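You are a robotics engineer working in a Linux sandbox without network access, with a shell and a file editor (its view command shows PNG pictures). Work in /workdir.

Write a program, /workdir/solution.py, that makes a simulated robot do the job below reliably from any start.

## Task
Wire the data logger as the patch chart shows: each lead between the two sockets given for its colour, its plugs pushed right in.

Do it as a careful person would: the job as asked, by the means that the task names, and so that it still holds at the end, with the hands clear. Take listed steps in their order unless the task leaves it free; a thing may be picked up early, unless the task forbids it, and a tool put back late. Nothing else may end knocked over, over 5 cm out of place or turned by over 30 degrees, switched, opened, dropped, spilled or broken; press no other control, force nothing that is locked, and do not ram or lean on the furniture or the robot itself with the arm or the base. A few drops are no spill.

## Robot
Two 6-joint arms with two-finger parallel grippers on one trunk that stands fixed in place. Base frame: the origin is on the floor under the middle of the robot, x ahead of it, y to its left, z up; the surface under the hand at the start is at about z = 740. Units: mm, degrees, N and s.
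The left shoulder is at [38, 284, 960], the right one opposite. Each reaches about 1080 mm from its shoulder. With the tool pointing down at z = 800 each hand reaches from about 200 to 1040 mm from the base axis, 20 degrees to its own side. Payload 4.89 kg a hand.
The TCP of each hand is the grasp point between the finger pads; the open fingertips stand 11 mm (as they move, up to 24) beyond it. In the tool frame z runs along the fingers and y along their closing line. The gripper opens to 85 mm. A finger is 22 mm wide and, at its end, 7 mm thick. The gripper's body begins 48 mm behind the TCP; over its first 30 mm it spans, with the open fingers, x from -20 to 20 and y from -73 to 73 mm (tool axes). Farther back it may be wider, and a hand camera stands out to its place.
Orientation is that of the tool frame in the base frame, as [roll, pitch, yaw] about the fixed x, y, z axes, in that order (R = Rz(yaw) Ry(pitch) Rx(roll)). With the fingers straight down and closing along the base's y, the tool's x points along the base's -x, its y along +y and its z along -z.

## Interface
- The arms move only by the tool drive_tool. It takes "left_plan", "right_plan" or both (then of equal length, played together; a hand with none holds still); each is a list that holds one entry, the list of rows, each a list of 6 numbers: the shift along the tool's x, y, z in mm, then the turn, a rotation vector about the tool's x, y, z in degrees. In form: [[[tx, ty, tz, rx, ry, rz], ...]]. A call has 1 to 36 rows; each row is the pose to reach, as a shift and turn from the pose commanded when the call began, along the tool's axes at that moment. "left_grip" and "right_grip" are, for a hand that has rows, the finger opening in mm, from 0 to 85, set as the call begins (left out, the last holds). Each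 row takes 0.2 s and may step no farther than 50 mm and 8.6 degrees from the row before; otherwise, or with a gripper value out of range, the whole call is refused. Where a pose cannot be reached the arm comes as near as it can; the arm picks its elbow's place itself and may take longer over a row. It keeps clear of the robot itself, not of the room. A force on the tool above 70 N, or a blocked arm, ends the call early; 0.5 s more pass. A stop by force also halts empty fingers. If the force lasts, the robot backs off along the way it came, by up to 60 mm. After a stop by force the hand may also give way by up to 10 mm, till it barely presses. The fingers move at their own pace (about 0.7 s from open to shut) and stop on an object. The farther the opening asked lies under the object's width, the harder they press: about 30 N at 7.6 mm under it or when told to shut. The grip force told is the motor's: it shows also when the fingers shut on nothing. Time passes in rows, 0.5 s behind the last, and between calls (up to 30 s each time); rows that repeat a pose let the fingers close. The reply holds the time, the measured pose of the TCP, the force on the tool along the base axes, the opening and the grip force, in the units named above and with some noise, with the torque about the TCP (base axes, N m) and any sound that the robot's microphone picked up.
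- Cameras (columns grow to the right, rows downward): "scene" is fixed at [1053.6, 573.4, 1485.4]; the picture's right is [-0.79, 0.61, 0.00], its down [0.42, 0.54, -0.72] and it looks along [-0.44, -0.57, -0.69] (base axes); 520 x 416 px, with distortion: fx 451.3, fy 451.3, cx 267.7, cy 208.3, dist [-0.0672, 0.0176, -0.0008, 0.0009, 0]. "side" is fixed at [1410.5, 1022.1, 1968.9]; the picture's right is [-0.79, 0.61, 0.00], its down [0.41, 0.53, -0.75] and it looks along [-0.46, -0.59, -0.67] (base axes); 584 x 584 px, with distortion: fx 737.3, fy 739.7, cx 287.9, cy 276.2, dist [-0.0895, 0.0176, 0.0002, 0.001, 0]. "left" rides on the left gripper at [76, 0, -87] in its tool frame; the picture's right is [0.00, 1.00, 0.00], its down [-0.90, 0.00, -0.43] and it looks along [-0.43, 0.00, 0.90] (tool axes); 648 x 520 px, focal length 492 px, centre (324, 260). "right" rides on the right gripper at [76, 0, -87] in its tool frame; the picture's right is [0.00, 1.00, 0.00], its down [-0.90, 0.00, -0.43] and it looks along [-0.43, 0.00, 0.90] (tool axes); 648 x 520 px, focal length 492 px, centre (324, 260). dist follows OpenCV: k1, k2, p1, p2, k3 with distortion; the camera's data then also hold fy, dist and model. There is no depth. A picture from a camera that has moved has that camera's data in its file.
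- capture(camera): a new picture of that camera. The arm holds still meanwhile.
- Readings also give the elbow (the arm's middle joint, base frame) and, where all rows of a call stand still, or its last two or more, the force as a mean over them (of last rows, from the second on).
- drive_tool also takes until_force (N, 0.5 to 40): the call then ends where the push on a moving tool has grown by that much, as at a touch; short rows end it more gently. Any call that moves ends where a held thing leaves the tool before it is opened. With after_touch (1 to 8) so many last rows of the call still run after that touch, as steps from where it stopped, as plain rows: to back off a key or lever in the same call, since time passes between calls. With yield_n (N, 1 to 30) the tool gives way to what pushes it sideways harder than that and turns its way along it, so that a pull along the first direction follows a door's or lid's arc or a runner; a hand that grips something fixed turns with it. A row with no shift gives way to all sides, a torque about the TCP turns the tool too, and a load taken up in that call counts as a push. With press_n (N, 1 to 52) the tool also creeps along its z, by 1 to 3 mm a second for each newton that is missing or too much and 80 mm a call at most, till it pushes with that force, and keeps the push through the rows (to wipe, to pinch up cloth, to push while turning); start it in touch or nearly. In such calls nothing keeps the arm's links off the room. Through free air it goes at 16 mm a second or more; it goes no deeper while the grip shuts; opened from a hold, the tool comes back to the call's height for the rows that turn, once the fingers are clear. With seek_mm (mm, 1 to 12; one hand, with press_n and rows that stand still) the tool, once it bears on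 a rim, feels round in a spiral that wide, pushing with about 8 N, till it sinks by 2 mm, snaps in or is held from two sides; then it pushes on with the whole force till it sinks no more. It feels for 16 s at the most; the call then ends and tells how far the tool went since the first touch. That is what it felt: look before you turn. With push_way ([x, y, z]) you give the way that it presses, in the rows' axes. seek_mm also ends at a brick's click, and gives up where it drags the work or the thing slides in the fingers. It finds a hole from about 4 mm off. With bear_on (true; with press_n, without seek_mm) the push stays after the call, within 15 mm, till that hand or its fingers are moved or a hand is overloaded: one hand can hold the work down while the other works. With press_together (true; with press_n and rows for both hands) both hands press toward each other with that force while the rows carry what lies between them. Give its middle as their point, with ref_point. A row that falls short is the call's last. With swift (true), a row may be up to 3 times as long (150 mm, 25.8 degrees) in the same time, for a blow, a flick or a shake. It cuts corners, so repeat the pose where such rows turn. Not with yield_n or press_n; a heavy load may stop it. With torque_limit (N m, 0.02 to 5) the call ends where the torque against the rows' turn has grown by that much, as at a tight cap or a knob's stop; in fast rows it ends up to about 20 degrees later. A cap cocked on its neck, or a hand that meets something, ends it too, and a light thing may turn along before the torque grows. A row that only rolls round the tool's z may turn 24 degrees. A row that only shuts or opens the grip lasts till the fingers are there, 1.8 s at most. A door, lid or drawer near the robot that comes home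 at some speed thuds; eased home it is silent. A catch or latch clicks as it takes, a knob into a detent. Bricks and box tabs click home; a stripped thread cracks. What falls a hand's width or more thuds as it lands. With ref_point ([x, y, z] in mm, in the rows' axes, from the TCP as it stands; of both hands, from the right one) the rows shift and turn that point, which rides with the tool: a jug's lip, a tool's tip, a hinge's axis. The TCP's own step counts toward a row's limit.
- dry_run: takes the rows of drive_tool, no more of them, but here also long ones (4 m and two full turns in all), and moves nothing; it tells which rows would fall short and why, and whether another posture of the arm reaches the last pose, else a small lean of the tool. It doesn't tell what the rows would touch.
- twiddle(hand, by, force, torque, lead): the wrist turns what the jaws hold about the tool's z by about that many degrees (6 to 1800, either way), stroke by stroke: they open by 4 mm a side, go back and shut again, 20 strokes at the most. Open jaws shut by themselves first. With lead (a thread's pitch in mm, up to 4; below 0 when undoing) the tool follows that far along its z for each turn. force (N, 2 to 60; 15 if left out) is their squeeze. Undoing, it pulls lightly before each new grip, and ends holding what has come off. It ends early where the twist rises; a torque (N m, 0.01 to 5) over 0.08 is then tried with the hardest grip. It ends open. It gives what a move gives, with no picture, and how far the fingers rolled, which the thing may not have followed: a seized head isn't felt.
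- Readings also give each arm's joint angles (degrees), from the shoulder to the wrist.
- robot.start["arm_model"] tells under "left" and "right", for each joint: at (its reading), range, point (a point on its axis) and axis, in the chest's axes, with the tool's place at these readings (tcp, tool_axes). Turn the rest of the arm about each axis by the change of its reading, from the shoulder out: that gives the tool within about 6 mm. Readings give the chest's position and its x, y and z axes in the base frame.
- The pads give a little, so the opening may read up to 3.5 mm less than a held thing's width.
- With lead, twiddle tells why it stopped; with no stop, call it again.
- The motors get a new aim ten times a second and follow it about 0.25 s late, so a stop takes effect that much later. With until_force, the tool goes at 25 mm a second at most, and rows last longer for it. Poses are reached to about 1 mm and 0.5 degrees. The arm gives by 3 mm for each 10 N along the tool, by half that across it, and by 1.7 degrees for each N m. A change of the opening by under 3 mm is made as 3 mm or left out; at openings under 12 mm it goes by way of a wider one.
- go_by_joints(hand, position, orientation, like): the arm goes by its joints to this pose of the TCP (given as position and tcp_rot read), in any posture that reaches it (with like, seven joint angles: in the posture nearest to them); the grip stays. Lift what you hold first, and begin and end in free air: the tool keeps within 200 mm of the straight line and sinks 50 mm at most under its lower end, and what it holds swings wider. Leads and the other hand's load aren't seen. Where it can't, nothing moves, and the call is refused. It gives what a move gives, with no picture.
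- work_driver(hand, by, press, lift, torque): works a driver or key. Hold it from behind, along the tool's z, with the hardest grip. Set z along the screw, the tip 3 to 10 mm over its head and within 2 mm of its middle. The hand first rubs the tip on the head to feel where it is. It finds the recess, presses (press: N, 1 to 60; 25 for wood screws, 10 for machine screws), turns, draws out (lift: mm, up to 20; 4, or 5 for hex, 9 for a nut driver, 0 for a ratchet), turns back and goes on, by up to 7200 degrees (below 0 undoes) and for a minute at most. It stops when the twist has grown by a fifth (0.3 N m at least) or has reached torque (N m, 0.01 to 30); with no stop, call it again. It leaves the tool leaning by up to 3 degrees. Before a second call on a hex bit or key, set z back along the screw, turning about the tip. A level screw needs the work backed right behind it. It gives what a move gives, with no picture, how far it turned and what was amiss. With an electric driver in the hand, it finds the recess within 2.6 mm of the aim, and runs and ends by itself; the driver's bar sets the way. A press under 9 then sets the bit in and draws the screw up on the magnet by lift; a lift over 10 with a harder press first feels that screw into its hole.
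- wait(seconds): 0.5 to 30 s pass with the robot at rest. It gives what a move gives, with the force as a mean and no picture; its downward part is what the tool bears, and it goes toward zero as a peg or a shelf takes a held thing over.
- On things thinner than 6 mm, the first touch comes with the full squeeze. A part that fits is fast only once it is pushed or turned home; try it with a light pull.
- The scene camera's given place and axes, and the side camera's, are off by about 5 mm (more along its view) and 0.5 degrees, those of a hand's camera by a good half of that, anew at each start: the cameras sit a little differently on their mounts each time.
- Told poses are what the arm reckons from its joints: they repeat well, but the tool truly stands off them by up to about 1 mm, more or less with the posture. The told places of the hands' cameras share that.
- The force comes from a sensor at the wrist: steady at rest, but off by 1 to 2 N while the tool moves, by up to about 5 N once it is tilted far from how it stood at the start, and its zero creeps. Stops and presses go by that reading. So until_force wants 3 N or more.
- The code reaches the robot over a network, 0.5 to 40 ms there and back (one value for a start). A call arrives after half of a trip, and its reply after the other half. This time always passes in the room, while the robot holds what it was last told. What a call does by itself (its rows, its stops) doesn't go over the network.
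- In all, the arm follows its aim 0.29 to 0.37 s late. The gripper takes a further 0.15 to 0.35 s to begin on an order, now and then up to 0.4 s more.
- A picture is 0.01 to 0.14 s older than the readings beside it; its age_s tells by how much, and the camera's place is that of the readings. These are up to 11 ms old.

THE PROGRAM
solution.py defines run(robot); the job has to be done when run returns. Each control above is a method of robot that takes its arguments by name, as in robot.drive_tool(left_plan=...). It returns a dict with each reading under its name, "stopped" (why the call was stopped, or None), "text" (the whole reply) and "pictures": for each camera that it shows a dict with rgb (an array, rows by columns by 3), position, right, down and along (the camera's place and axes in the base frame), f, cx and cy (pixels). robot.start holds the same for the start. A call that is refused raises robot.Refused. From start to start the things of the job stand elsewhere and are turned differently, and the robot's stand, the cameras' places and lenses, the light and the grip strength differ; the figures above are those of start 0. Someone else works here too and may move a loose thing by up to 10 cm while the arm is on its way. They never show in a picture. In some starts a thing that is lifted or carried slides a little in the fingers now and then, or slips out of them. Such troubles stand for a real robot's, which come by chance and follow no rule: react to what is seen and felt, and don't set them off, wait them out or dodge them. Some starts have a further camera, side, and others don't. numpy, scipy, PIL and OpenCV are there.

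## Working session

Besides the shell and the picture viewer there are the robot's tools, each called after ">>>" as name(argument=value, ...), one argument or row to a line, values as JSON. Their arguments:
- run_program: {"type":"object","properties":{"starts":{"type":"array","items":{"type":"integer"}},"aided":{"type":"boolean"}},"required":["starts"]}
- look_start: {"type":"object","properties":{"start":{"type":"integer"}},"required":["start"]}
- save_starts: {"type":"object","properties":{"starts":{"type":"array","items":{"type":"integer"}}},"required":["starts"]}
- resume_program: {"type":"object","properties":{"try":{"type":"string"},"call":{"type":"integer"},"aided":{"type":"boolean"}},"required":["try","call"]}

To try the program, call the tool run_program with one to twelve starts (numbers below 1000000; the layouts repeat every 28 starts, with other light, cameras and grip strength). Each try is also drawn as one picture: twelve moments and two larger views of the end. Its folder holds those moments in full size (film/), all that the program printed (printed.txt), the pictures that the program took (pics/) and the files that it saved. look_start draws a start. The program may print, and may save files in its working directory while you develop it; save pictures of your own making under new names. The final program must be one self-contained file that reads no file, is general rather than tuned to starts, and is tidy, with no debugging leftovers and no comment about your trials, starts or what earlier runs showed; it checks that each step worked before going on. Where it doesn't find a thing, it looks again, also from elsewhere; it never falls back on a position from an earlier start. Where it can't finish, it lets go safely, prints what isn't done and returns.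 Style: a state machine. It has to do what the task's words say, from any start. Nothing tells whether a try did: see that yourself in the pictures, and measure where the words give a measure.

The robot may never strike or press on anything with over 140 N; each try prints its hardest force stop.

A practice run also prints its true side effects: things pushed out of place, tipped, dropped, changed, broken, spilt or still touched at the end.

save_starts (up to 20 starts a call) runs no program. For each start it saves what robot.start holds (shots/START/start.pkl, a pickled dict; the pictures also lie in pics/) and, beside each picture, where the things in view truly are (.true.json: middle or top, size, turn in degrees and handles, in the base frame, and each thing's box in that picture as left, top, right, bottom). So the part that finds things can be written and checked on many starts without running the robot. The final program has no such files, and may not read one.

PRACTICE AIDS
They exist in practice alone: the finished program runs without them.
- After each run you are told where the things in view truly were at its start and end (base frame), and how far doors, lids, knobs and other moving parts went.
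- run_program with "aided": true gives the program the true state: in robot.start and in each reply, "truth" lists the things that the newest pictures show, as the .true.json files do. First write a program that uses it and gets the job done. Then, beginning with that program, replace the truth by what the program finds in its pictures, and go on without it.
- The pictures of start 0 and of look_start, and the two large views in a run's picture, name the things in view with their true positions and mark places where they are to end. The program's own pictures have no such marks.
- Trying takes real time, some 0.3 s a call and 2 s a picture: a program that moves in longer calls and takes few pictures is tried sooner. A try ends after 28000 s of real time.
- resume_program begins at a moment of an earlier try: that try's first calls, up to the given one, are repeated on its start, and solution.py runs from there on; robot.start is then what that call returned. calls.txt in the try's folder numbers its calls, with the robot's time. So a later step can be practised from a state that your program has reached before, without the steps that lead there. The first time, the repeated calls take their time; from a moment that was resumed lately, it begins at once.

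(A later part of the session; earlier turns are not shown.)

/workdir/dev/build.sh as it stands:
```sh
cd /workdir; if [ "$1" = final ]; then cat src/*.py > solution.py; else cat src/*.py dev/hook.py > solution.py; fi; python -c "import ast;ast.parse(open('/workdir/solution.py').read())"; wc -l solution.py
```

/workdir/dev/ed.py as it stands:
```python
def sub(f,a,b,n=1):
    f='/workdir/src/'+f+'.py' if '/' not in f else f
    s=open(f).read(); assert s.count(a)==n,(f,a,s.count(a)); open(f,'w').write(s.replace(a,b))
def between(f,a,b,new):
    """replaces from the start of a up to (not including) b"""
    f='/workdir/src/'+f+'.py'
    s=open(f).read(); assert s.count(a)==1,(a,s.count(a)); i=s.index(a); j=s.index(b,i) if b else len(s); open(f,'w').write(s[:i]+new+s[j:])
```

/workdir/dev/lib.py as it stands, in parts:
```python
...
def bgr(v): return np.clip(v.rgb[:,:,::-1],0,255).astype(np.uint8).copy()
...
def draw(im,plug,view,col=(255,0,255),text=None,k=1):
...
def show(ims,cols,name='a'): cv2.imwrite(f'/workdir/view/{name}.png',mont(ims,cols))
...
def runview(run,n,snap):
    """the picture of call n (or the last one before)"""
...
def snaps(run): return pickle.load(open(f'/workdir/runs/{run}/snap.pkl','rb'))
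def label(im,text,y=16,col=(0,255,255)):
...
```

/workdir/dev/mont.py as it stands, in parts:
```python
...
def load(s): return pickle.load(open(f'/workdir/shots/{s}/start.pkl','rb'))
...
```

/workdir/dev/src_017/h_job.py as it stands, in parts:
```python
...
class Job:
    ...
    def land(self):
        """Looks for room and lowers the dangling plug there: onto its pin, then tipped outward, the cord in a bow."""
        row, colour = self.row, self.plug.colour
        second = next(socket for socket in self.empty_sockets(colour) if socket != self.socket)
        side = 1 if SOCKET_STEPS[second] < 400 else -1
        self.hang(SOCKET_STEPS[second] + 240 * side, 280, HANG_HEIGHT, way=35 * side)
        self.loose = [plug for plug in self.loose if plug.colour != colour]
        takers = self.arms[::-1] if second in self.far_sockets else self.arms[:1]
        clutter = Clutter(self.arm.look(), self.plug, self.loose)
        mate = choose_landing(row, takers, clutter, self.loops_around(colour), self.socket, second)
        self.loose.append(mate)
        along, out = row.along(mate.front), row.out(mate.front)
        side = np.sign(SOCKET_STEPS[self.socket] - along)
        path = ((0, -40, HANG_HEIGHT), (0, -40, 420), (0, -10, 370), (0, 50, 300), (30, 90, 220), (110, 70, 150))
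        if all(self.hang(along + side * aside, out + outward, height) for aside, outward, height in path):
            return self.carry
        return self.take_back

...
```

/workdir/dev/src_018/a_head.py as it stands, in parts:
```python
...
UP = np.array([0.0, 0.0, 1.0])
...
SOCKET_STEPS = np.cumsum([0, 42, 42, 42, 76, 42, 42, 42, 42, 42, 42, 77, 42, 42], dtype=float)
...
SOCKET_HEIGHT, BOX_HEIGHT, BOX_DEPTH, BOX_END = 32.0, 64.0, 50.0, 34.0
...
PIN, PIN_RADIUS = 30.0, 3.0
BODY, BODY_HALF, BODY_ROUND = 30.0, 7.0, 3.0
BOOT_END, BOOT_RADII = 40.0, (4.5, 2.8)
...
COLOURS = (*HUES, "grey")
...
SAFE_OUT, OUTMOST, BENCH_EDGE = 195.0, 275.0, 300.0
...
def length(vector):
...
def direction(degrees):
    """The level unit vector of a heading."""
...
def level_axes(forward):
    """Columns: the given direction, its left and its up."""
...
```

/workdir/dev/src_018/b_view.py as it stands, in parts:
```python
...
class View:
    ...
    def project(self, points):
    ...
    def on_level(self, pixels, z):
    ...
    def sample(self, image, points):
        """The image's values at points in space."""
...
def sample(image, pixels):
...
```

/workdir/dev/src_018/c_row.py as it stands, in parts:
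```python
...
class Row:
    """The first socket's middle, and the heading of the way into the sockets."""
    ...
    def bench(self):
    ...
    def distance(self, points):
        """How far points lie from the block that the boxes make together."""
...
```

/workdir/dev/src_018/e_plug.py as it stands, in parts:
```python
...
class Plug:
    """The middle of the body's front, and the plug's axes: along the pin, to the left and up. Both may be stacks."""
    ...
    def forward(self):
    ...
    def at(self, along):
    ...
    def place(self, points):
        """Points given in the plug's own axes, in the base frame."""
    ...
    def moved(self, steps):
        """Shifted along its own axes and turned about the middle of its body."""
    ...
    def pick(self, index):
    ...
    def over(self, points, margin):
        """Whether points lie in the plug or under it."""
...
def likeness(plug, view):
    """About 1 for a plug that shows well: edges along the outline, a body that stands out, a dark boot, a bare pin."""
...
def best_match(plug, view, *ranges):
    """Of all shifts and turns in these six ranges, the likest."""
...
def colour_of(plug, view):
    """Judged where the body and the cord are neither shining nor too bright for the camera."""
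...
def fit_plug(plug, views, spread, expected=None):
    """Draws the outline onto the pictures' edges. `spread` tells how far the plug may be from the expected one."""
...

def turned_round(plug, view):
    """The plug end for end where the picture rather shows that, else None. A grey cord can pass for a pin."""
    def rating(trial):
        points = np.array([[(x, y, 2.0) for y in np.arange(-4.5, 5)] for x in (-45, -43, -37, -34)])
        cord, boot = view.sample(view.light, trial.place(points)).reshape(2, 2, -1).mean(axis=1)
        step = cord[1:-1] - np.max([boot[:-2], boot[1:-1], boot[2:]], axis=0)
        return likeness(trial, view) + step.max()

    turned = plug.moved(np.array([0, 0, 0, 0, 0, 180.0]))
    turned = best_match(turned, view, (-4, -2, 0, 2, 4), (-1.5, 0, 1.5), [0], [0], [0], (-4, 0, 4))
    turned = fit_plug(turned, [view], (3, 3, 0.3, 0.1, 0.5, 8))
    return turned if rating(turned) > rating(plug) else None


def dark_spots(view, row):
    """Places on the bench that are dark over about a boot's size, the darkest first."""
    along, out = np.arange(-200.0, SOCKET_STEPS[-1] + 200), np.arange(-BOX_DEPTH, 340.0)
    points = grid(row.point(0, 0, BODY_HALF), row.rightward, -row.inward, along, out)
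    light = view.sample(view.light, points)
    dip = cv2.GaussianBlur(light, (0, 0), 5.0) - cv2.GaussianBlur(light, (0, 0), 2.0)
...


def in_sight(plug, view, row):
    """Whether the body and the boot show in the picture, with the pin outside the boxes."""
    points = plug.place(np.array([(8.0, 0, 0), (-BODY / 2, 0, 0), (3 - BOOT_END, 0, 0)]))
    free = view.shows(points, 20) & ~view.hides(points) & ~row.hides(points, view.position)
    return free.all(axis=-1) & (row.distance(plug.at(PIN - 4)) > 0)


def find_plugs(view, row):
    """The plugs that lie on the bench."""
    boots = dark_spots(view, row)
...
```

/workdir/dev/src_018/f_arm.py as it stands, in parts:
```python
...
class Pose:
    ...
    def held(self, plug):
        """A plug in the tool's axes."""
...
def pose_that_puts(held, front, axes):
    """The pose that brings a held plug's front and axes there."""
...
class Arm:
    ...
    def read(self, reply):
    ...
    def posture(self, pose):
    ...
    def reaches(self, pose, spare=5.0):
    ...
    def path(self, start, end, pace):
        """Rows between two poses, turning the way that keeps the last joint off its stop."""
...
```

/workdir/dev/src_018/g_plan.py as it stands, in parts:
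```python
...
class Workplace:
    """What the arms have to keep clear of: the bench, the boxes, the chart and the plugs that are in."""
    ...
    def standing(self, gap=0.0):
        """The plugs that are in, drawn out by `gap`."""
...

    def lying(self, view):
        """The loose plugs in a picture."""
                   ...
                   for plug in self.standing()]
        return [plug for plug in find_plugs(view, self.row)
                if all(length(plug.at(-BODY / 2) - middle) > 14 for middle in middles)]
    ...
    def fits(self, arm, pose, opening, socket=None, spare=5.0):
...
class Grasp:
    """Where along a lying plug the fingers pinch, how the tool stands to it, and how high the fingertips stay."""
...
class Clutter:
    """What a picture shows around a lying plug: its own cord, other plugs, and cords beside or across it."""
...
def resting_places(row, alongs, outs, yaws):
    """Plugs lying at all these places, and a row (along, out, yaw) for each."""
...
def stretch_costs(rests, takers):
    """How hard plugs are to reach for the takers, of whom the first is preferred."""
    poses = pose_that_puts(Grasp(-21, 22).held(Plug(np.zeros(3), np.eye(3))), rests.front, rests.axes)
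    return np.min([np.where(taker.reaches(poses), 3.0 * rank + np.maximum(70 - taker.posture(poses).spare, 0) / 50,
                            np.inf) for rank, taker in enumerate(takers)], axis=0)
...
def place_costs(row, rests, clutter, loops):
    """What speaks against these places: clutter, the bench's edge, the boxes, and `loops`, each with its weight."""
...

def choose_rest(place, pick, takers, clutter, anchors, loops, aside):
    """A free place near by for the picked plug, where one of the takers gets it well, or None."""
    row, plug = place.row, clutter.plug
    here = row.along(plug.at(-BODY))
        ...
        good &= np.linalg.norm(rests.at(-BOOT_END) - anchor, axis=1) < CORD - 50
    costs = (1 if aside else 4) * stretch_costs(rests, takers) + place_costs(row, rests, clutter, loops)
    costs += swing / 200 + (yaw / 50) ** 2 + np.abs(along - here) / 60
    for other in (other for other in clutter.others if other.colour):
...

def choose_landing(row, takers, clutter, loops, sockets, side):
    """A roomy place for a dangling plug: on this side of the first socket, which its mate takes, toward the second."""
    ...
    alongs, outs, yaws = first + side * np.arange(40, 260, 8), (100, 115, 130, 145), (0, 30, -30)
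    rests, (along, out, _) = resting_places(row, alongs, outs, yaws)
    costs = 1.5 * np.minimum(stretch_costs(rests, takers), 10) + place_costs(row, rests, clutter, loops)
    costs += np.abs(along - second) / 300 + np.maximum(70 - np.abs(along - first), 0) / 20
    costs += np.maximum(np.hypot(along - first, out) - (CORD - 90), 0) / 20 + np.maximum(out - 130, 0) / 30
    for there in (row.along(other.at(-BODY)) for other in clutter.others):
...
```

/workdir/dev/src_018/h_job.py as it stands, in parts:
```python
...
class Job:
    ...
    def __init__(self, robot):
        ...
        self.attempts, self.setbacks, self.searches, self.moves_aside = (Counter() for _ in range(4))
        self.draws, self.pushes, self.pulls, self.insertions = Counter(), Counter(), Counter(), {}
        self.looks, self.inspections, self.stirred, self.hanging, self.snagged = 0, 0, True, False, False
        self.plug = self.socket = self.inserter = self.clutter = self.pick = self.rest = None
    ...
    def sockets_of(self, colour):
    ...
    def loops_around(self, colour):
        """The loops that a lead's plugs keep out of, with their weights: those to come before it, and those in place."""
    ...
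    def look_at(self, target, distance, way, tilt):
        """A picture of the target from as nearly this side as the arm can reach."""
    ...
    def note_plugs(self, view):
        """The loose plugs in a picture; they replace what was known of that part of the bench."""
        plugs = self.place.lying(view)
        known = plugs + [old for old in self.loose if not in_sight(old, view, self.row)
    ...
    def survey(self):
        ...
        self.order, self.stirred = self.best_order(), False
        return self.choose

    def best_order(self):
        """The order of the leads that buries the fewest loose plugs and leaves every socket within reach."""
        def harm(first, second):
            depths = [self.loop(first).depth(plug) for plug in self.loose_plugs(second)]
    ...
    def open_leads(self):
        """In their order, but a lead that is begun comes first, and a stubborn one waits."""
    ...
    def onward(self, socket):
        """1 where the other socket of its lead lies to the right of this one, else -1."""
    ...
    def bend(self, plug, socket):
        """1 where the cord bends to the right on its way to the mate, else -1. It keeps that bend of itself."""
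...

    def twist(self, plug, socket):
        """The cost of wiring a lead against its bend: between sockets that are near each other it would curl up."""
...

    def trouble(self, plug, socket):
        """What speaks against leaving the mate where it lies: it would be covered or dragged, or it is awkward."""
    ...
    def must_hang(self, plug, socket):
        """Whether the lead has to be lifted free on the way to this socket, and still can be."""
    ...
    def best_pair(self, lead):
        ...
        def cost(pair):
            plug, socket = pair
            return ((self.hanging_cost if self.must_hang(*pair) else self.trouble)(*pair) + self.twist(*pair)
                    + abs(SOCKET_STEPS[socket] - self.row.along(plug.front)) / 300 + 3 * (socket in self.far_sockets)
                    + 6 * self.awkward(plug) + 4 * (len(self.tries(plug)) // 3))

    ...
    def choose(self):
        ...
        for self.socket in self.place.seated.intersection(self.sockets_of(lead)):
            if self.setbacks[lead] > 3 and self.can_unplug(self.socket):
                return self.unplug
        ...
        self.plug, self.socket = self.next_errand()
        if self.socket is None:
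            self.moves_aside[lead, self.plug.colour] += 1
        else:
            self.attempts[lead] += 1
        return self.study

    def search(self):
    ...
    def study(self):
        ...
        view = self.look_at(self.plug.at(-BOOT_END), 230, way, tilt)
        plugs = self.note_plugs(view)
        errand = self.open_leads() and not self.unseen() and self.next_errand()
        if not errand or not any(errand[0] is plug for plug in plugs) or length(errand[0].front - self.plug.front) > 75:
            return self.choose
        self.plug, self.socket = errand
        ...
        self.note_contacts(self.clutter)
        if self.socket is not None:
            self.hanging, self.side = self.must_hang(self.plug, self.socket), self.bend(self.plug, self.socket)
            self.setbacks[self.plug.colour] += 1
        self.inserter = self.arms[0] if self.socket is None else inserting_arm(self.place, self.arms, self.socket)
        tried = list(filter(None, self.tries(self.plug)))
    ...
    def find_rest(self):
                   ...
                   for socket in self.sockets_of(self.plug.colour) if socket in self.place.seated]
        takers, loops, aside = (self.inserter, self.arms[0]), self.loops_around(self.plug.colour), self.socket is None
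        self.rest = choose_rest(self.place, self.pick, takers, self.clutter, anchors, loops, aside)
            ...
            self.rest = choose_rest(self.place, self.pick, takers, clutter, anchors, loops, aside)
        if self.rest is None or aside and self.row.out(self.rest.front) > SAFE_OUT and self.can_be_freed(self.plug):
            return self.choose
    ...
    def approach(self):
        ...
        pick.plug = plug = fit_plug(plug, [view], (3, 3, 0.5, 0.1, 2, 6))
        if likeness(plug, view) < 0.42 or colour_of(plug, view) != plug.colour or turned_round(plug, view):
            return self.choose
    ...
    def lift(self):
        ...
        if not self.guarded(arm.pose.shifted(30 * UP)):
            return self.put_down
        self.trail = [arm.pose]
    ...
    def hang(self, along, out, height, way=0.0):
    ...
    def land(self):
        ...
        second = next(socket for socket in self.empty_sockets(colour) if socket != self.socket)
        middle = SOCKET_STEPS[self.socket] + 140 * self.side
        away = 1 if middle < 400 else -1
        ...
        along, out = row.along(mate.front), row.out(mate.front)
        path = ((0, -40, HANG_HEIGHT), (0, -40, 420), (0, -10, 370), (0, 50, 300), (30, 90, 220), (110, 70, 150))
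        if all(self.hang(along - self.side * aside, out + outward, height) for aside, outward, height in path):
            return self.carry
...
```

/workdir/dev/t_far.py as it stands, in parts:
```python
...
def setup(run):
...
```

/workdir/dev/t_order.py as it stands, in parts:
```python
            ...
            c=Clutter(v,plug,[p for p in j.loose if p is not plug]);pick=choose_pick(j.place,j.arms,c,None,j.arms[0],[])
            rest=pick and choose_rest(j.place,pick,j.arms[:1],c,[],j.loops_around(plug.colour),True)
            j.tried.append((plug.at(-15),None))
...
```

```bash
cd /workdir && cat > dev/miss.py <<'EOF'
# python dev/miss.py RUN s1,s2: studies that didn't find their plug again
exec(open('/workdir/dev/lib.py').read())
ims=[]
for st in sys.argv[2].split(','):
    run=f'{sys.argv[1]}_start{st}';S=snaps(run);seen=[]
    for a,b,c in zip(S,S[1:],S[2:]):
        if b['state']!='study' or c['state']!='choose': continue
        plug=Plug(*a['plug']);row=Row(*b['row'])
        if any(length(Plug(*p).at(-15)-plug.at(-15))<8 and Plug(*p).forward@plug.forward>0.8 and p[2]==plug.colour for p in b['loose']): continue
        if sum(length(p-plug.front)<10 for p in seen)>1: continue
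        seen.append(plug.front);v=runview(run,b['n'],b)
        m=best_match(plug,v,np.arange(-6,7,2),np.arange(-6,7,1.5),[0],[0],[0],(-8,-4,0,4,8));m=fit_plug(m,[v],(3,3,.3,.1,.5,8))
        m2=best_match(plug,v,np.arange(-6,7,2),np.arange(-6,7,1.5),(0,3,6),(0,),(-10,0,10),(-8,0,8));m2=fit_plug(m2,[v],(3,3,3,.1,8,8))
        spot=np.min(np.linalg.norm(dark_spots(v,row)-m.at(-34.5),axis=1),initial=99)
        im=bgr(v);c0=np.round(v.project(plug.at(-15))).astype(int);im=cv2.copyMakeBorder(im,120,120,120,120,0)[c0[1]:c0[1]+240,c0[0]+20:c0[0]+220].copy()
        t=f"{st}#{b['n']} {plug.colour[:3]} {likeness(m,v):.2f} {likeness(m2,v):.2f}";ims.append(label(label(im,t),f"spot {spot:.0f} {colour_of(m,v)} {'T' if turned_round(m,v) else ''} {int(in_sight(m,v,row))}",32))
show(ims[:32],8);print(len(ims))
EOF
python dev/miss.py 018 0,1,4,6,7,11,14,15,16,18,19,20
```

```text
17
```

View /workdir/view/a.png

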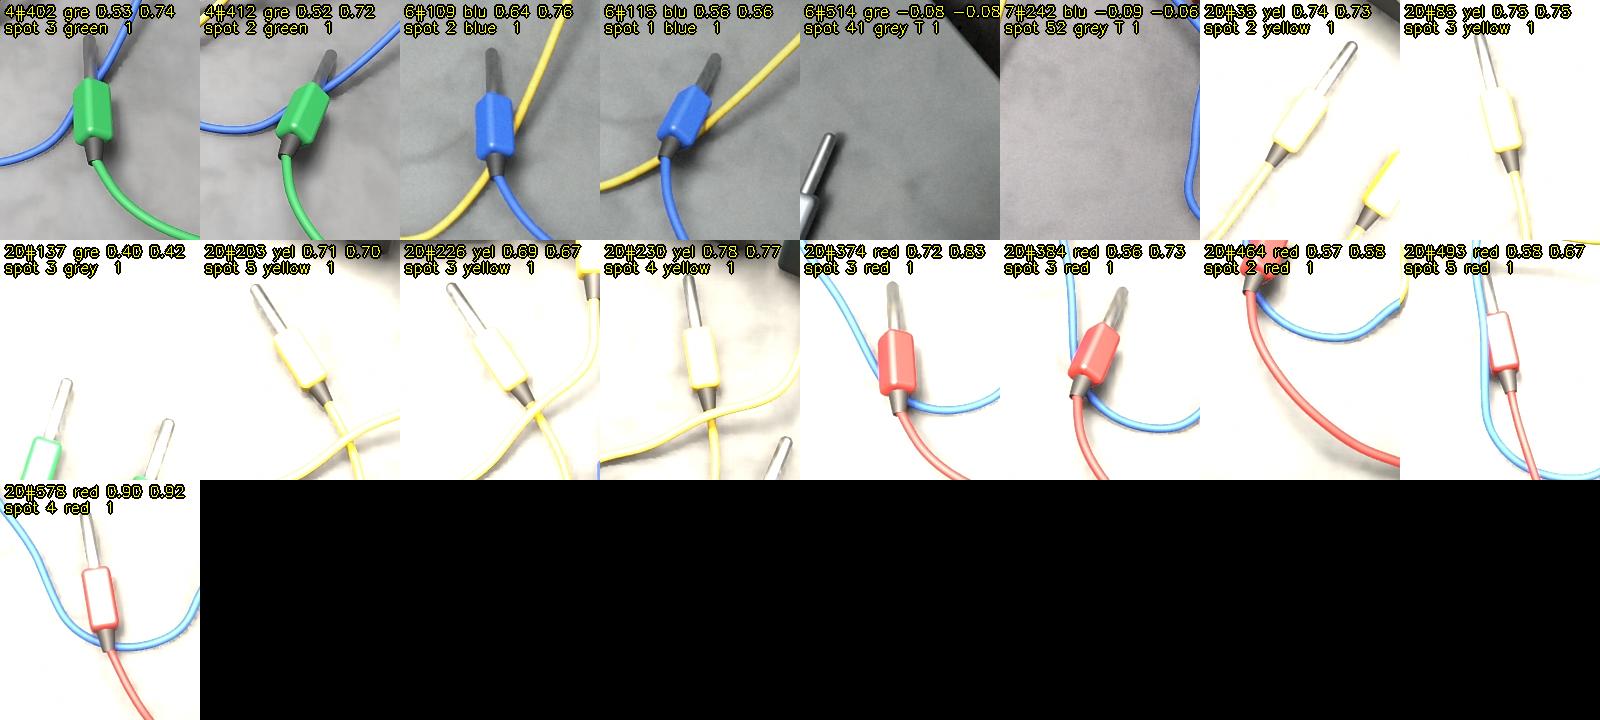

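```bash
cd /workdir && cat > /tmp/e2.py <<'EOF'
import sys; sys.path.insert(0,'/workdir/dev')
from ed import sub, between
between('e_plug','def find_plugs(',None,'''def lying_likeness(plug, view):
    """The likeness of a plug that lies flat, or else propped up on a cord and rolled over."""
    flat = likeness(plug, view)
    if not 0.35 < flat < 0.8:
        return flat
    propped = best_match(plug, view, (-2, 0, 2), (-1.5, 0, 1.5), [3], (-25, 0, 25, 45), (-10, 0, 10), (-4, 0, 4))
    return max(flat, likeness(fit_plug(propped, [view], (3, 3, 2, 10, 8, 8)), view) - 0.08)


def find_plugs(view, row, known):
    """The plugs that lie on the bench. One that is known to have lain at its place needn't show as well."""
    boots, seeds = dark_spots(view, row), [plug for plug in known if in_sight(plug, view, row)]
    if len(boots):
        axes = level_axes(direction(np.arange(0, 360, 8)))
        trials = Plug(boots[:, None] + (BODY + 4.5) * axes[..., 0], np.broadcast_to(axes, (len(boots), *axes.shape)))
        rating = likeness(trials, view) * in_sight(trials, view, row)
        seeds += [trials.pick((boot, rating[boot].argmax())) for boot in np.argsort(-rating.max(axis=1))[:40]]
    found, plugs = [], []
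    for plug in seeds:
        plug = best_match(plug, view, np.arange(-6, 7, 2), np.arange(-4.5, 5, 1.5), [0], [0], [0], (-8, -4, 0, 4, 8))
        plug = fit_plug(replace(plug, colour=colour_of(plug, view)), [view], (3, 3, 0.3, 0.1, 0.5, 8))
        found.append((lying_likeness(plug, view) * in_sight(plug, view, row), plug))
    for rating, plug in sorted(found, key=lambda pair: -pair[0]):
        middle = plug.at(-BODY / 2)
        if rating > 0.5 and not any(length(middle - other.at(-BODY / 2)) < 13 or other.over(plug.at(-BODY - 5), 5.0)
                                    for other in plugs):
            plug = turned_round(plug, view) or plug
            plug = replace(plug, colour=colour_of(plug, view))
            again = any(old.colour == plug.colour and length(old.front - plug.front) < 10 for old in known)
            if lying_likeness(plug, view) > 0.7 - 0.1 * view.sample(view.glare, middle + BODY_HALF * UP) - 0.1 * again:
                plugs.append(plug)
    return plugs
''')
sub('g_plan','def lying(self, view):','def lying(self, view, known):')
sub('g_plan','find_plugs(view, self.row)','find_plugs(view, self.row, known)')
sub('h_job','self.place.lying(view)','self.place.lying(view, self.loose)')
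EOF
python /tmp/e2.py && cat > dev/t_find.py <<'EOF'
# python dev/t_find.py RUN s1,s2: what the new finder sees beyond the old one, and what it loses
exec(open('/workdir/dev/lib.py').read())
old={};exec(''.join(open(f).read() for f in sorted(glob.glob('/workdir/dev/src_018/*.py'))),old) if False else None
src=open('/workdir/dev/src_018/e_plug.py').read();exec(src[src.index('def find_plugs'):].replace('def find_plugs','def old_find'))
ims=[];tot=0;t0=time.time()
for st in sys.argv[2].split(','):
    run=f'{sys.argv[1]}_start{st}';S=snaps(run);seen=[]
    for a,b in zip(S,S[1:]):
        if b['state'] not in('study','put_down','search','survey'): continue
        row=Row(*b['row']);v=runview(run,b['n'],b);pl=Workplace(row);pl.seated=b['seated']
        new=pl.lying(v,[Plug(*p) for p in a['loose']]);mid=[v.on_level(v.project(p.at(-15)),row.bench+7) for p in pl.standing()]
        o=[p for p in old_find(v,row) if all(length(p.at(-15)-m)>14 for m in mid)];tot+=len(o)
        same=lambda p,L:any(length(p.front-q.front)<6 and p.colour==q.colour for q in L)
        for tag,p in [('+',p) for p in new if not same(p,o)]+[('-',p) for p in o if not same(p,new)]:
            if sum(length(q-p.front)<10 for q in seen)>0: continue
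            seen.append(p.front)
            im=draw_=bgr(v);draw(im,p,v);c0=np.round(v.project(p.at(-10))).astype(int);im=cv2.copyMakeBorder(im,100,100,100,100,0)[c0[1]:c0[1]+200,c0[0]+20:c0[0]+180].copy()
            ims.append(label(label(im,f"{tag}{st}#{b['n']} {p.colour[:4]}"),f"{likeness(p,v):.2f} {lying_likeness(p,v):.2f}",32))
pickle.dump(ims,open(f'/tmp/ims{sys.argv[3]}.pkl','wb'));print(tot,len(ims),time.time()-t0)
EOF
(timeout 570 python dev/t_find.py 018 4,6,7 0 & timeout 570 python dev/t_find.py 018 20,19 1; wait) && python -c "
exec(open('/workdir/dev/lib.py').read())
ims=sum((pickle.load(open(f'/tmp/ims{i}.pkl','rb')) for i in (0,1)),[]);show(ims[:55],11)"
```

```text
425 32 383.3617932796478
417 18 455.64122700691223
```

View /workdir/view/a.png

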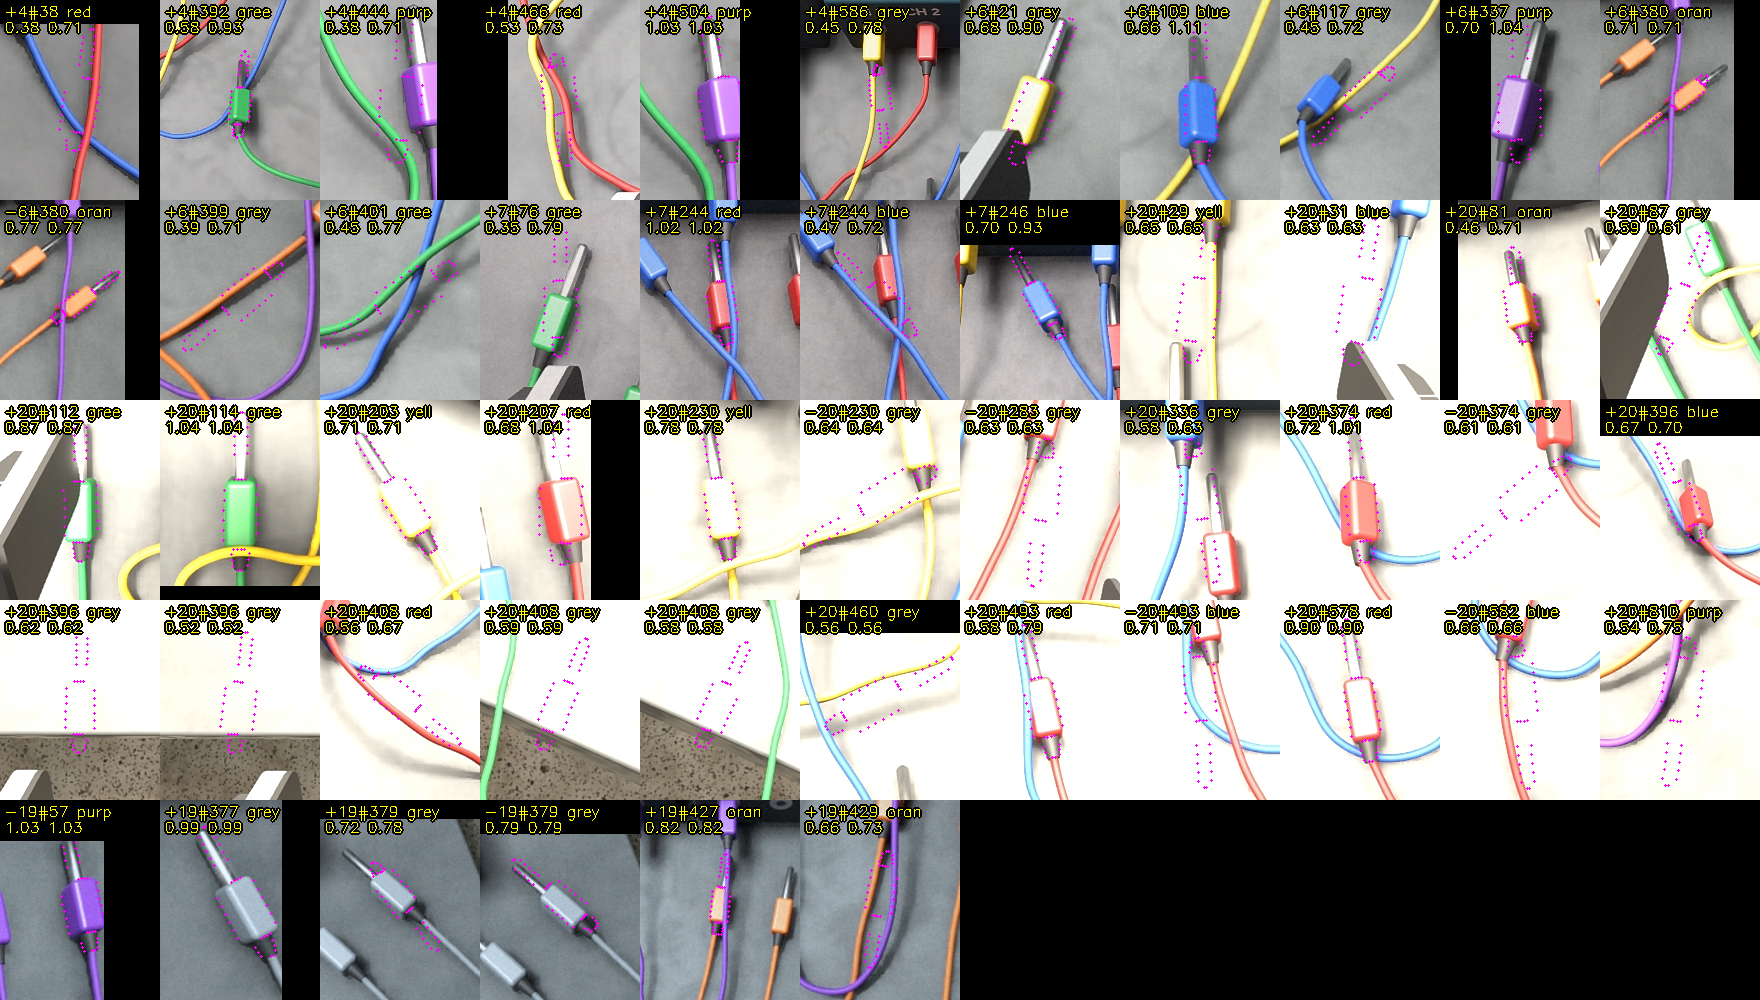

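```bash
cd /workdir && sed -n 1,115p src/b_view.py
```

```text
# ---------------------------------------------------------------- pictures

class View:
    """A hand camera's picture. `mount` corrects the told place: a shift and a turn in the camera's own axes."""

    def __init__(self, picture, mount=np.zeros(6), opening=85.0):
        self.rgb, self.opening = np.asarray(picture["rgb"], np.float32), opening
        self.focus, self.centre = picture["f"], np.array([picture["cx"], picture["cy"]]) - 0.5
        self.told_position = np.asarray(picture["position"], float)
        self.told_axes = Rotation.from_matrix(
            np.column_stack([picture["right"], picture["down"], picture["along"]])).as_matrix()
        self.remount(mount)

    def remount(self, mount):
        self.position = self.told_position + self.told_axes @ mount[:3]
        self.axes = self.told_axes @ Rotation.from_rotvec(mount[3:], degrees=True).as_matrix()

    def project(self, points):
        local = (points - self.position) @ self.axes
        return self.centre + self.focus * local[..., :2] / np.maximum(local[..., 2:], 1.0)

    def shows(self, points, margin=2):
        pixels = self.project(points)
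        return np.all((pixels >= margin) & (pixels < np.array(self.rgb.shape[1::-1]) - 1 - margin), axis=-1)

    def hides(self, points):
        """Whether the hand's own fingers stand before points."""
        tool = self.told_axes @ CAMERA_AXES.T
        eye, rays = CAMERA_PLACE + (self.position - self.told_position) @ tool, (points - self.position) @ tool
        hidden = np.zeros(points.shape[:-1], bool)
        for x in np.linspace(-12, 12, 7):
            _, y, z = np.moveaxis(eye + rays * (x - eye[0]) / np.minimum(rays[..., :1], -1e-6), -1, 0)
            back, aside = fingertip(self.opening) - z, np.abs(y) - self.opening / 2
            hidden |= (back > 0) & (aside > -1) & (aside < 13 + np.maximum(0.6 * back, 2.5 * (back - 35)))
        return hidden

    def rays(self, pixels):
        flat = (np.asarray(pixels, float) - self.centre) / self.focus
        return np.concatenate([flat, np.ones_like(flat[..., :1])], axis=-1) @ self.axes.T

    def on_level(self, pixels, z):
        rays = self.rays(pixels)
        return self.position + rays * (z - self.position[2]) / np.minimum(rays[..., 2:], -1e-3)

    def sample(self, image, points):
        """The image's values at points in space."""
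        return sample(image, self.project(points))

    @cached_property
    def tones(self):
        """The colours on a scale where an edge is as strong in the shade as in the light."""
        return np.log(cv2.GaussianBlur(self.rgb, (0, 0), 0.8) + 30.0)

    @cached_property
    def edges(self):
        """For each pixel, how clearly an edge passes, as a vector at twice the angle of its normal."""
        dx, dy = (cv2.Sobel(self.tones, cv2.CV_32F, *order, scale=1 / 8) for order in ((1, 0), (0, 1)))
        xx, yy, xy = (dx * dx).sum(axis=2), (dy * dy).sum(axis=2), (dx * dy).sum(axis=2)
        return cv2.GaussianBlur(np.dstack([xx - yy, 2 * xy]) / (xx + yy + 0.04 ** 2)[..., None], (0, 0), 1.0)

    @cached_property
    def balanced(self):
        """The colours without the cast, which shows on the grey things that fill most of a picture."""
        pixels = self.rgb[::4, ::4].reshape(-1, 3)
        pale = pixels[(pixels.min(axis=1) > np.maximum(40, 0.75 * pixels.max(axis=1))) & (pixels.max(axis=1) < 250)]
        cast = np.median(pale / pale.mean(axis=1, keepdims=True), axis=0) if len(pale) > 500 else np.ones(3)
        smooth = cv2.GaussianBlur(self.rgb, (0, 0), 0.6)
        return (smooth / (1 + (cast - 1) * np.clip((255 - smooth.min(axis=2, keepdims=True)) / 15, 0, 1))).astype("f4")

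    @cached_property
    def light(self):
        return self.tones.max(axis=2)

    @cached_property
    def vivid(self):
        """From 0 where a pixel is grey to 1 where it has a strong colour."""
        top = self.balanced.max(axis=2)
        spread = (top - self.balanced.min(axis=2)) / np.interp(top, (0, 235, 255), (25, 260, 170)).astype("f4")
        return np.clip((spread - 0.12) / 0.18, 0, 1)

    @cached_property
    def nearest_hue(self):
        hue = cv2.cvtColor(self.balanced, cv2.COLOR_RGB2HSV)[..., :1]
        return np.abs(wrap(hue - np.array(list(HUES.values()), np.float32))).argmin(axis=2)

    def painted(self, colour):
        """From 0 to 1, how surely a pixel has this colour; none is surely grey."""
        return self.vivid * (self.nearest_hue == COLOURS.index(colour))

    def foreign(self, colour):
        """From 0 to 1, how surely a pixel has another lead's colour; a highlight shifts the hue and doesn't count."""
        return (self.vivid - self.painted(colour)) * (self.rgb.min(axis=2) < 150)

    @cached_property
    def glare(self):
        """1 where the picture is too bright to show anything."""
        return cv2.GaussianBlur((self.rgb.min(axis=2) > 235).astype(np.float32), (0, 0), 1.0) ** 3


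def sample(image, pixels):
    flat = pixels.reshape(-1, 2).astype(np.float32)
    count = len(flat)
    flat = np.resize(flat, (-(-count // 1024), 1024, 2))
    values = cv2.remap(image, flat, None, cv2.INTER_LINEAR, borderMode=cv2.BORDER_REPLICATE)
    return values.reshape(-1, *image.shape[2:])[:count].reshape(pixels.shape[:-1] + image.shape[2:])


def grid(origin, across, down, columns, rows):
    """Points of a plane, as an array of rows by columns."""
    return origin + np.multiply.outer(rows, down)[:, None] + np.multiply.outer(columns, across)[None]


def peak_shift(before, peak, after):
    """Where a parabola through three values has its top, from the middle one."""
    return np.clip(0.5 * (before - after) / np.minimum(before - 2 * peak + after, -1e-9), -1, 1)
```

```bash
cd /workdir && cat dev/t_far.py | head -20; cat > /tmp/t.py <<'EOF'
exec(open('/workdir/dev/lib.py').read())
from t_far import R,setup
pl=setup('018_start7');arm=Arm(R,'right');row=pl.row
for yaw in (35,0,-20):
  print('yaw',yaw)
  for out in (60,75,100,130,170):
    rests,_=resting_places(row,np.arange(80,380,30),[out],[yaw])
    poses = pose_that_puts(Grasp(-21, 22).held(Plug(np.zeros(3), np.eye(3))), rests.front, rests.axes)
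    print(out,np.round(arm.posture(poses).spare).astype(int),pl.fits(arm,poses,21).astype(int))
EOF
cd dev && python /tmp/t.py
```

```text
from lib import *
class R: start={"chest position":[0,0,960],"left_tcp_rot":[0,0,0],"right_tcp_rot":[0,0,0],"left_position":[0,0,0],"right_position":[0,0,0],"left_gripper_width":0,"right_gripper_width":0}
def setup(run):
    S=snaps(run);sn=[s for s in S if s['state']=='read_wiring'][0];row=Row(*sn['row'])
    caps=[int(x) for x in re.findall(r'#(\d+) capture',open(f'/workdir/runs/{run}/log.txt').read())]
    v=runview(run,caps[1],sn); ch=find_chart(v); place=Workplace(row);place.card=Card(v,ch[0]);return place
if __name__=='__main__':
  for run in sys.argv[1].split(','):
    place=setup(run);row=place.row;print(run,row)
    for socket,seated in ((0,set()),(0,{1}),(1,set()),(1,{0}),(2,{1,3})):
      place.seated=seated
      for name in ('left','right'):
        arm=Arm(R,name);o=[]
        for along,pitch in itertools.product((-21,-25),(8,15,22,30,40,50,60)):
            held=Grasp(along,pitch).held(Plug(np.zeros(3),np.eye(3)));rolls=np.arange(-10,70,1.)
            axes=level_axes(row.inward)@Rotation.from_euler('x',rolls[:,None],degrees=True).as_matrix();good=True;sp=np.inf
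            for out in (0,33):
                p=pose_that_puts(held,row.sockets[socket]-out*row.inward,axes);good=good&place.fits(arm,p,21 if out==0 else 14,socket,spare=-30);sp=np.minimum(sp,arm.posture(p).spare)
            if np.any(good):
                i=np.where(good,sp,-99).argmax();o.append(f"{along}/{pitch}:r{rolls[i]:.0f} s{sp[i]:.0f}")
yaw 35
60 [  0  27  54  81 108 135 161 187 213 238] [0 1 1 1 1 1 1 1 1 1]
75 [ -7  20  47  74 101 127 153 179 204 229] [0 1 1 1 1 1 1 1 1 1]
100 [-18   9  35  62  88 114 140 165 190 214] [0 1 1 1 1 1 1 1 1 1]
130 [-32  -6  20  46  72  97 122 147 171 195] [0 0 1 1 1 1 1 1 1 1]
170 [-52 -26  -1  25  50  74  99 122 146 169] [0 0 0 1 1 1 1 1 1 1]
yaw 0
60 [-53 -26   1  28  55  82 108 134 160 185] [0 0 0 1 1 1 1 1 1 1]
75 [-60 -33  -6  21  48  74 100 126 151 176] [0 0 0 1 1 1 1 1 1 1]
100 [-71 -44 -18   9  35  61  87 112 137 162] [0 0 0 1 1 1 1 1 1 1]
130 [-85 -59 -33  -7  19  45  70  95 119 143] [0 0 0 0 1 1 1 1 1 1]
170 [-105  -79  -54  -28   -3   22   46   70   94  117] [0 0 0 0 0 1 1 1 1 1]
yaw -20
60 [-81 -53 -26   1  28  55  82 108 134 160] [0 0 0 0 1 1 1 1 1 1]
75 [-87 -60 -33  -6  21  48  74 100 126 151] [0 0 0 0 1 1 1 1 1 1]
100 [-98 -71 -44 -18   9  35  61  87 112 137] [0 0 0 0 1 1 1 1 1 1]
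130 [-112  -85  -59  -33   -7   19   45   70   95  119] [0 0 0 0 0 1 1 1 1 1]
170 [-131 -105  -79  -54  -28   -3   22   46   71   94] [0 0 0 0 0 0 1 1 1 1]
```

```bash
cd /workdir && cat > /tmp/e3.py <<'EOF'
import sys; sys.path.insert(0,'/workdir/dev')
from ed import sub, between
between('e_plug','def turned_round(','def dark_spots(','''def turned_round(plug, view, margin=0.0):
    """The plug end for end where the picture rather shows that, else None. A grey cord can pass for a pin."""
    def rating(trial):
        points = np.array([[(x, y, 2.0) for y in np.arange(-4.5, 5)] for x in (-45, -43, -37, -34)])
        cord, boot = view.sample(view.light, trial.place(points)).reshape(2, 2, -1).mean(axis=1)
        step = cord[1:-1] - np.max([boot[:-2], boot[1:-1], boot[2:]], axis=0)
        pin = trial.place(np.array([[(x, y, 1.5) for y in (-2, 0, 2)] for x in (14, 18, 22, 26)]))
        painted = view.sample(view.painted(plug.colour), pin).max(axis=1).mean()
        return likeness(trial, view) + step.max() - 0.3 * painted

    turned = plug.moved(np.array([0, 0, 0, 0, 0, 180.0]))
    turned = best_match(turned, view, (-4, -2, 0, 2, 4), (-1.5, 0, 1.5), [0], [0], [0], (-4, 0, 4))
    turned = fit_plug(turned, [view], (3, 3, 0.3, 0.1, 0.5, 8))
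    return turned if rating(turned) > rating(plug) + margin else None


''')
between('e_plug','def lying_likeness(',None,'''def lying_likeness(plug, view):
    """The likeness of a plug that lies flat, or else, at a discount, propped up on a cord and rolled over."""
    flat = likeness(plug, view)
    if not 0.45 < flat < 0.75:
        return flat
    propped = best_match(plug, view, (-2, 0, 2), (-1.5, 0, 1.5), [3], (-25, 0, 25, 45), (-10, 0, 10), (-4, 0, 4))
    return max(flat, likeness(fit_plug(propped, [view], (3, 3, 2, 10, 8, 8)), view) - 0.24)


def find_plugs(view, row, known):
    """The plugs that lie on the bench. One that is known to have lain at its place needn't show as well."""
    def again(plug):
        return any(old.colour == plug.colour and length(old.front - plug.front) < 10 for old in known)

    boots, seeds = dark_spots(view, row), [plug for plug in known if in_sight(plug, view, row)]
    if len(boots):
        axes = level_axes(direction(np.arange(0, 360, 8)))
        trials = Plug(boots[:, None] + (BODY + 4.5) * axes[..., 0], np.broadcast_to(axes, (len(boots), *axes.shape)))
        rating = likeness(trials, view) * in_sight(trials, view, row)
        seeds += [trials.pick((boot, rating[boot].argmax())) for boot in np.argsort(-rating.max(axis=1))[:40]]
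    found, plugs = [], []
    for plug in seeds:
        plug = best_match(plug, view, np.arange(-6, 7, 2), np.arange(-4.5, 5, 1.5), [0], [0], [0], (-8, -4, 0, 4, 8))
        plug = fit_plug(replace(plug, colour=colour_of(plug, view)), [view], (3, 3, 0.3, 0.1, 0.5, 8))
        found.append((lying_likeness(plug, view) * in_sight(plug, view, row) + 0.05 * again(plug), plug))
    for rating, plug in sorted(found, key=lambda pair: -pair[0]):
        middle = plug.at(-BODY / 2)
        if rating > 0.58 and not any(length(middle - other.at(-BODY / 2)) < 13 or other.over(plug.at(-BODY - 5), 5.0)
                                     for other in plugs):
            plug = turned_round(plug, view, 0.08 * again(plug)) or plug
            plug = replace(plug, colour=colour_of(plug, view))
            if lying_likeness(plug, view) > 0.7 - 0.1 * max(view.sample(view.glare, middle + BODY_HALF * UP), again(plug)):
                plugs.append(plug)
    return plugs
''')
sub('e_plug','np.arange(-BOX_DEPTH, 340.0)','np.arange(-BOX_DEPTH, BENCH_EDGE + 20)')
sub('e_plug','''    return free.all(axis=-1) & (row.distance(plug.at(PIN - 4)) > 0)''','''    return free.all(axis=-1) & (row.distance(plug.at(PIN - 4)) > 0) & (row.out(plug.at(-BODY - 4)) < BENCH_EDGE)''')
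sub('e_plug','''"""Whether the body and the boot show in the picture, with the pin outside the boxes."""''','''"""Whether the body and the boot show in the picture, with the boot on the bench and the pin outside the boxes."""''')
sub('h_job','or turned_round(plug, view):','or turned_round(plug, view, 0.08):')

between('g_plan','def choose_rest(','    row, plug = place.row, clutter.plug','''def choose_rest(place, pick, takers, clutter, anchors, loops, need, spurned):
    """A free place near by for the picked plug, or None. `need` weighs how well the takers get it there."""
''')
sub('g_plan','''costs = (1 if aside else 4) * stretch_costs(rests, takers) + place_costs(row, rests, clutter, loops)
''','''costs = need * stretch_costs(rests, takers) + place_costs(row, rests, clutter, loops)
    costs += sum(1.2 * (np.linalg.norm(rests.at(-BODY / 2) - point, axis=1) < 30) for point in spurned)
''')
sub('g_plan','np.where(taker.reaches(poses), 3.0 * rank','np.where(taker.reaches(poses, 15.0), 3.0 * rank')
between('g_plan','def choose_landing(','    rests, (along, out, _) = resting_places(row, alongs','''def twist_cost(sockets):
    """What speaks against twisting a lead out of its bend: between sockets that are near each other it curls up."""
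    return np.interp(np.ptp(SOCKET_STEPS[sockets]), (160, 240), (6.0, 1.5))


def choose_landing(row, takers, clutter, loops, sockets, side):
    """A roomy place for a dangling plug beside the first socket, which its mate takes; its cord bends to `side`."""
    first, second = SOCKET_STEPS[sockets]
    alongs, outs, yaws = first + np.arange(-256, 257, 8), (100, 115, 130, 145), (0, 30, -30)
''')
sub('g_plan','''    costs += np.abs(along - second) / 300 + np.maximum(70 - np.abs(along - first), 0) / 20
''','''    costs += np.abs(along - second) / 300 + np.interp(np.abs(along - first), (20, 40, 70), (6.0, 1.5, 0.0))
    costs += twist_cost(sockets) * (side * (along - first) < 0)
''')
between('h_job','    def twist(self','    def trouble(self','')
sub('h_job','''            return ((self.hanging_cost if self.must_hang(*pair) else self.trouble)(*pair) + self.twist(*pair)
''','''            return ((self.hanging_cost if self.must_hang(*pair) else self.trouble)(*pair)
                    + twist_cost(self.sockets_of(lead)) * (self.bend(*pair) != self.onward(socket))
''')
sub('h_job','''        if self.socket is None:
            self.moves_aside[lead, self.plug.colour] += 1
        else:
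            self.attempts[lead] += 1
        return self.study
''','''        self.attempts[lead] += 0.5 if self.socket is None else 1
        self.setbacks[lead] += self.socket is not None
        return self.study
''')
sub('h_job','self.setbacks[lead] > 3','self.setbacks[lead] > 4')
sub('h_job','''        if self.socket is not None:
            self.hanging, self.side = self.must_hang(self.plug, self.socket), self.bend(self.plug, self.socket)
            self.setbacks[self.plug.colour] += 1
''','''        if self.socket is None:
            self.moves_aside[self.open_leads()[0], self.plug.colour] += 1
        else:
            self.hanging, self.side = self.must_hang(self.plug, self.socket), self.bend(self.plug, self.socket)
''')
sub('h_job','''        plugs = self.note_plugs(view)
        errand =''','''        plugs = self.note_plugs(view)
        if all(length(plug.front - self.plug.front) > 10 for plug in plugs):
            self.tried.append((self.plug.at(-BODY / 2), None))
        errand =''')
between('h_job','        takers, loops, aside = (self.inserter','        if self.rest is None or aside','''        aside = self.socket is None
        wishes = (anchors, self.loops_around(self.plug.colour), 1 if aside else 3 + self.setbacks[self.plug.colour],
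                  [place for place, grasp in self.tried if grasp and not grasp.exact or not aside and grasp])
        takers = self.inserter, self.arms[0]
        self.rest = choose_rest(self.place, self.pick, takers, self.clutter, *wishes)
        if self.rest:
            clutter = Clutter(self.look_at(self.rest.at(-BOOT_END), 320, 0, 0), self.plug, self.clutter.others)
            self.rest = choose_rest(self.place, self.pick, takers, clutter, *wishes)
''')
sub('h_job','''                  [place for place, grasp in self.tried if grasp and not grasp.exact or not aside and grasp])''','''                  self.spurned[self.plug.colour])''')
sub('h_job','''            return self.choose
        return self.approach

    # ----''','''            return self.choose
        self.spurned[self.plug.colour].append(self.rest.at(-BODY / 2))
        return self.approach

    # ----''')
sub('h_job','''self.pulls, self.insertions = Counter(), Counter(), Counter(), {}
''','''self.pulls = Counter(), Counter(), Counter()
        self.insertions, self.spurned = {}, {colour: [] for colour in COLOURS}
''')
sub('h_job','SOCKET_STEPS[self.socket] + 140 * self.side','SOCKET_STEPS[self.socket] + 80 * self.side')
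sub('h_job','''        path = ((0, -40''','''        side = np.sign(SOCKET_STEPS[self.socket] - along)
        path = ((0, -40''')
sub('h_job','self.hang(along - self.side * aside, out','self.hang(along + side * aside, out')
EOF
python /tmp/e3.py && sh dev/build.sh && sed -i 's/j.loops_around(plug.colour),True)/j.loops_around(plug.colour),1,[])/' dev/t_order.py && (timeout 570 python dev/t_find.py 018 4,6,7 0 & timeout 570 python dev/t_find.py 018 20,19 1; wait) && python -c "
exec(open('/workdir/dev/lib.py').read())
ims=sum((pickle.load(open(f'/tmp/ims{i}.pkl','rb')) for i in (0,1)),[]);show(ims[:33],11)"
```

```text
2073 solution.py
419 13 304.18456387519836
417 6 390.3983533382416
```

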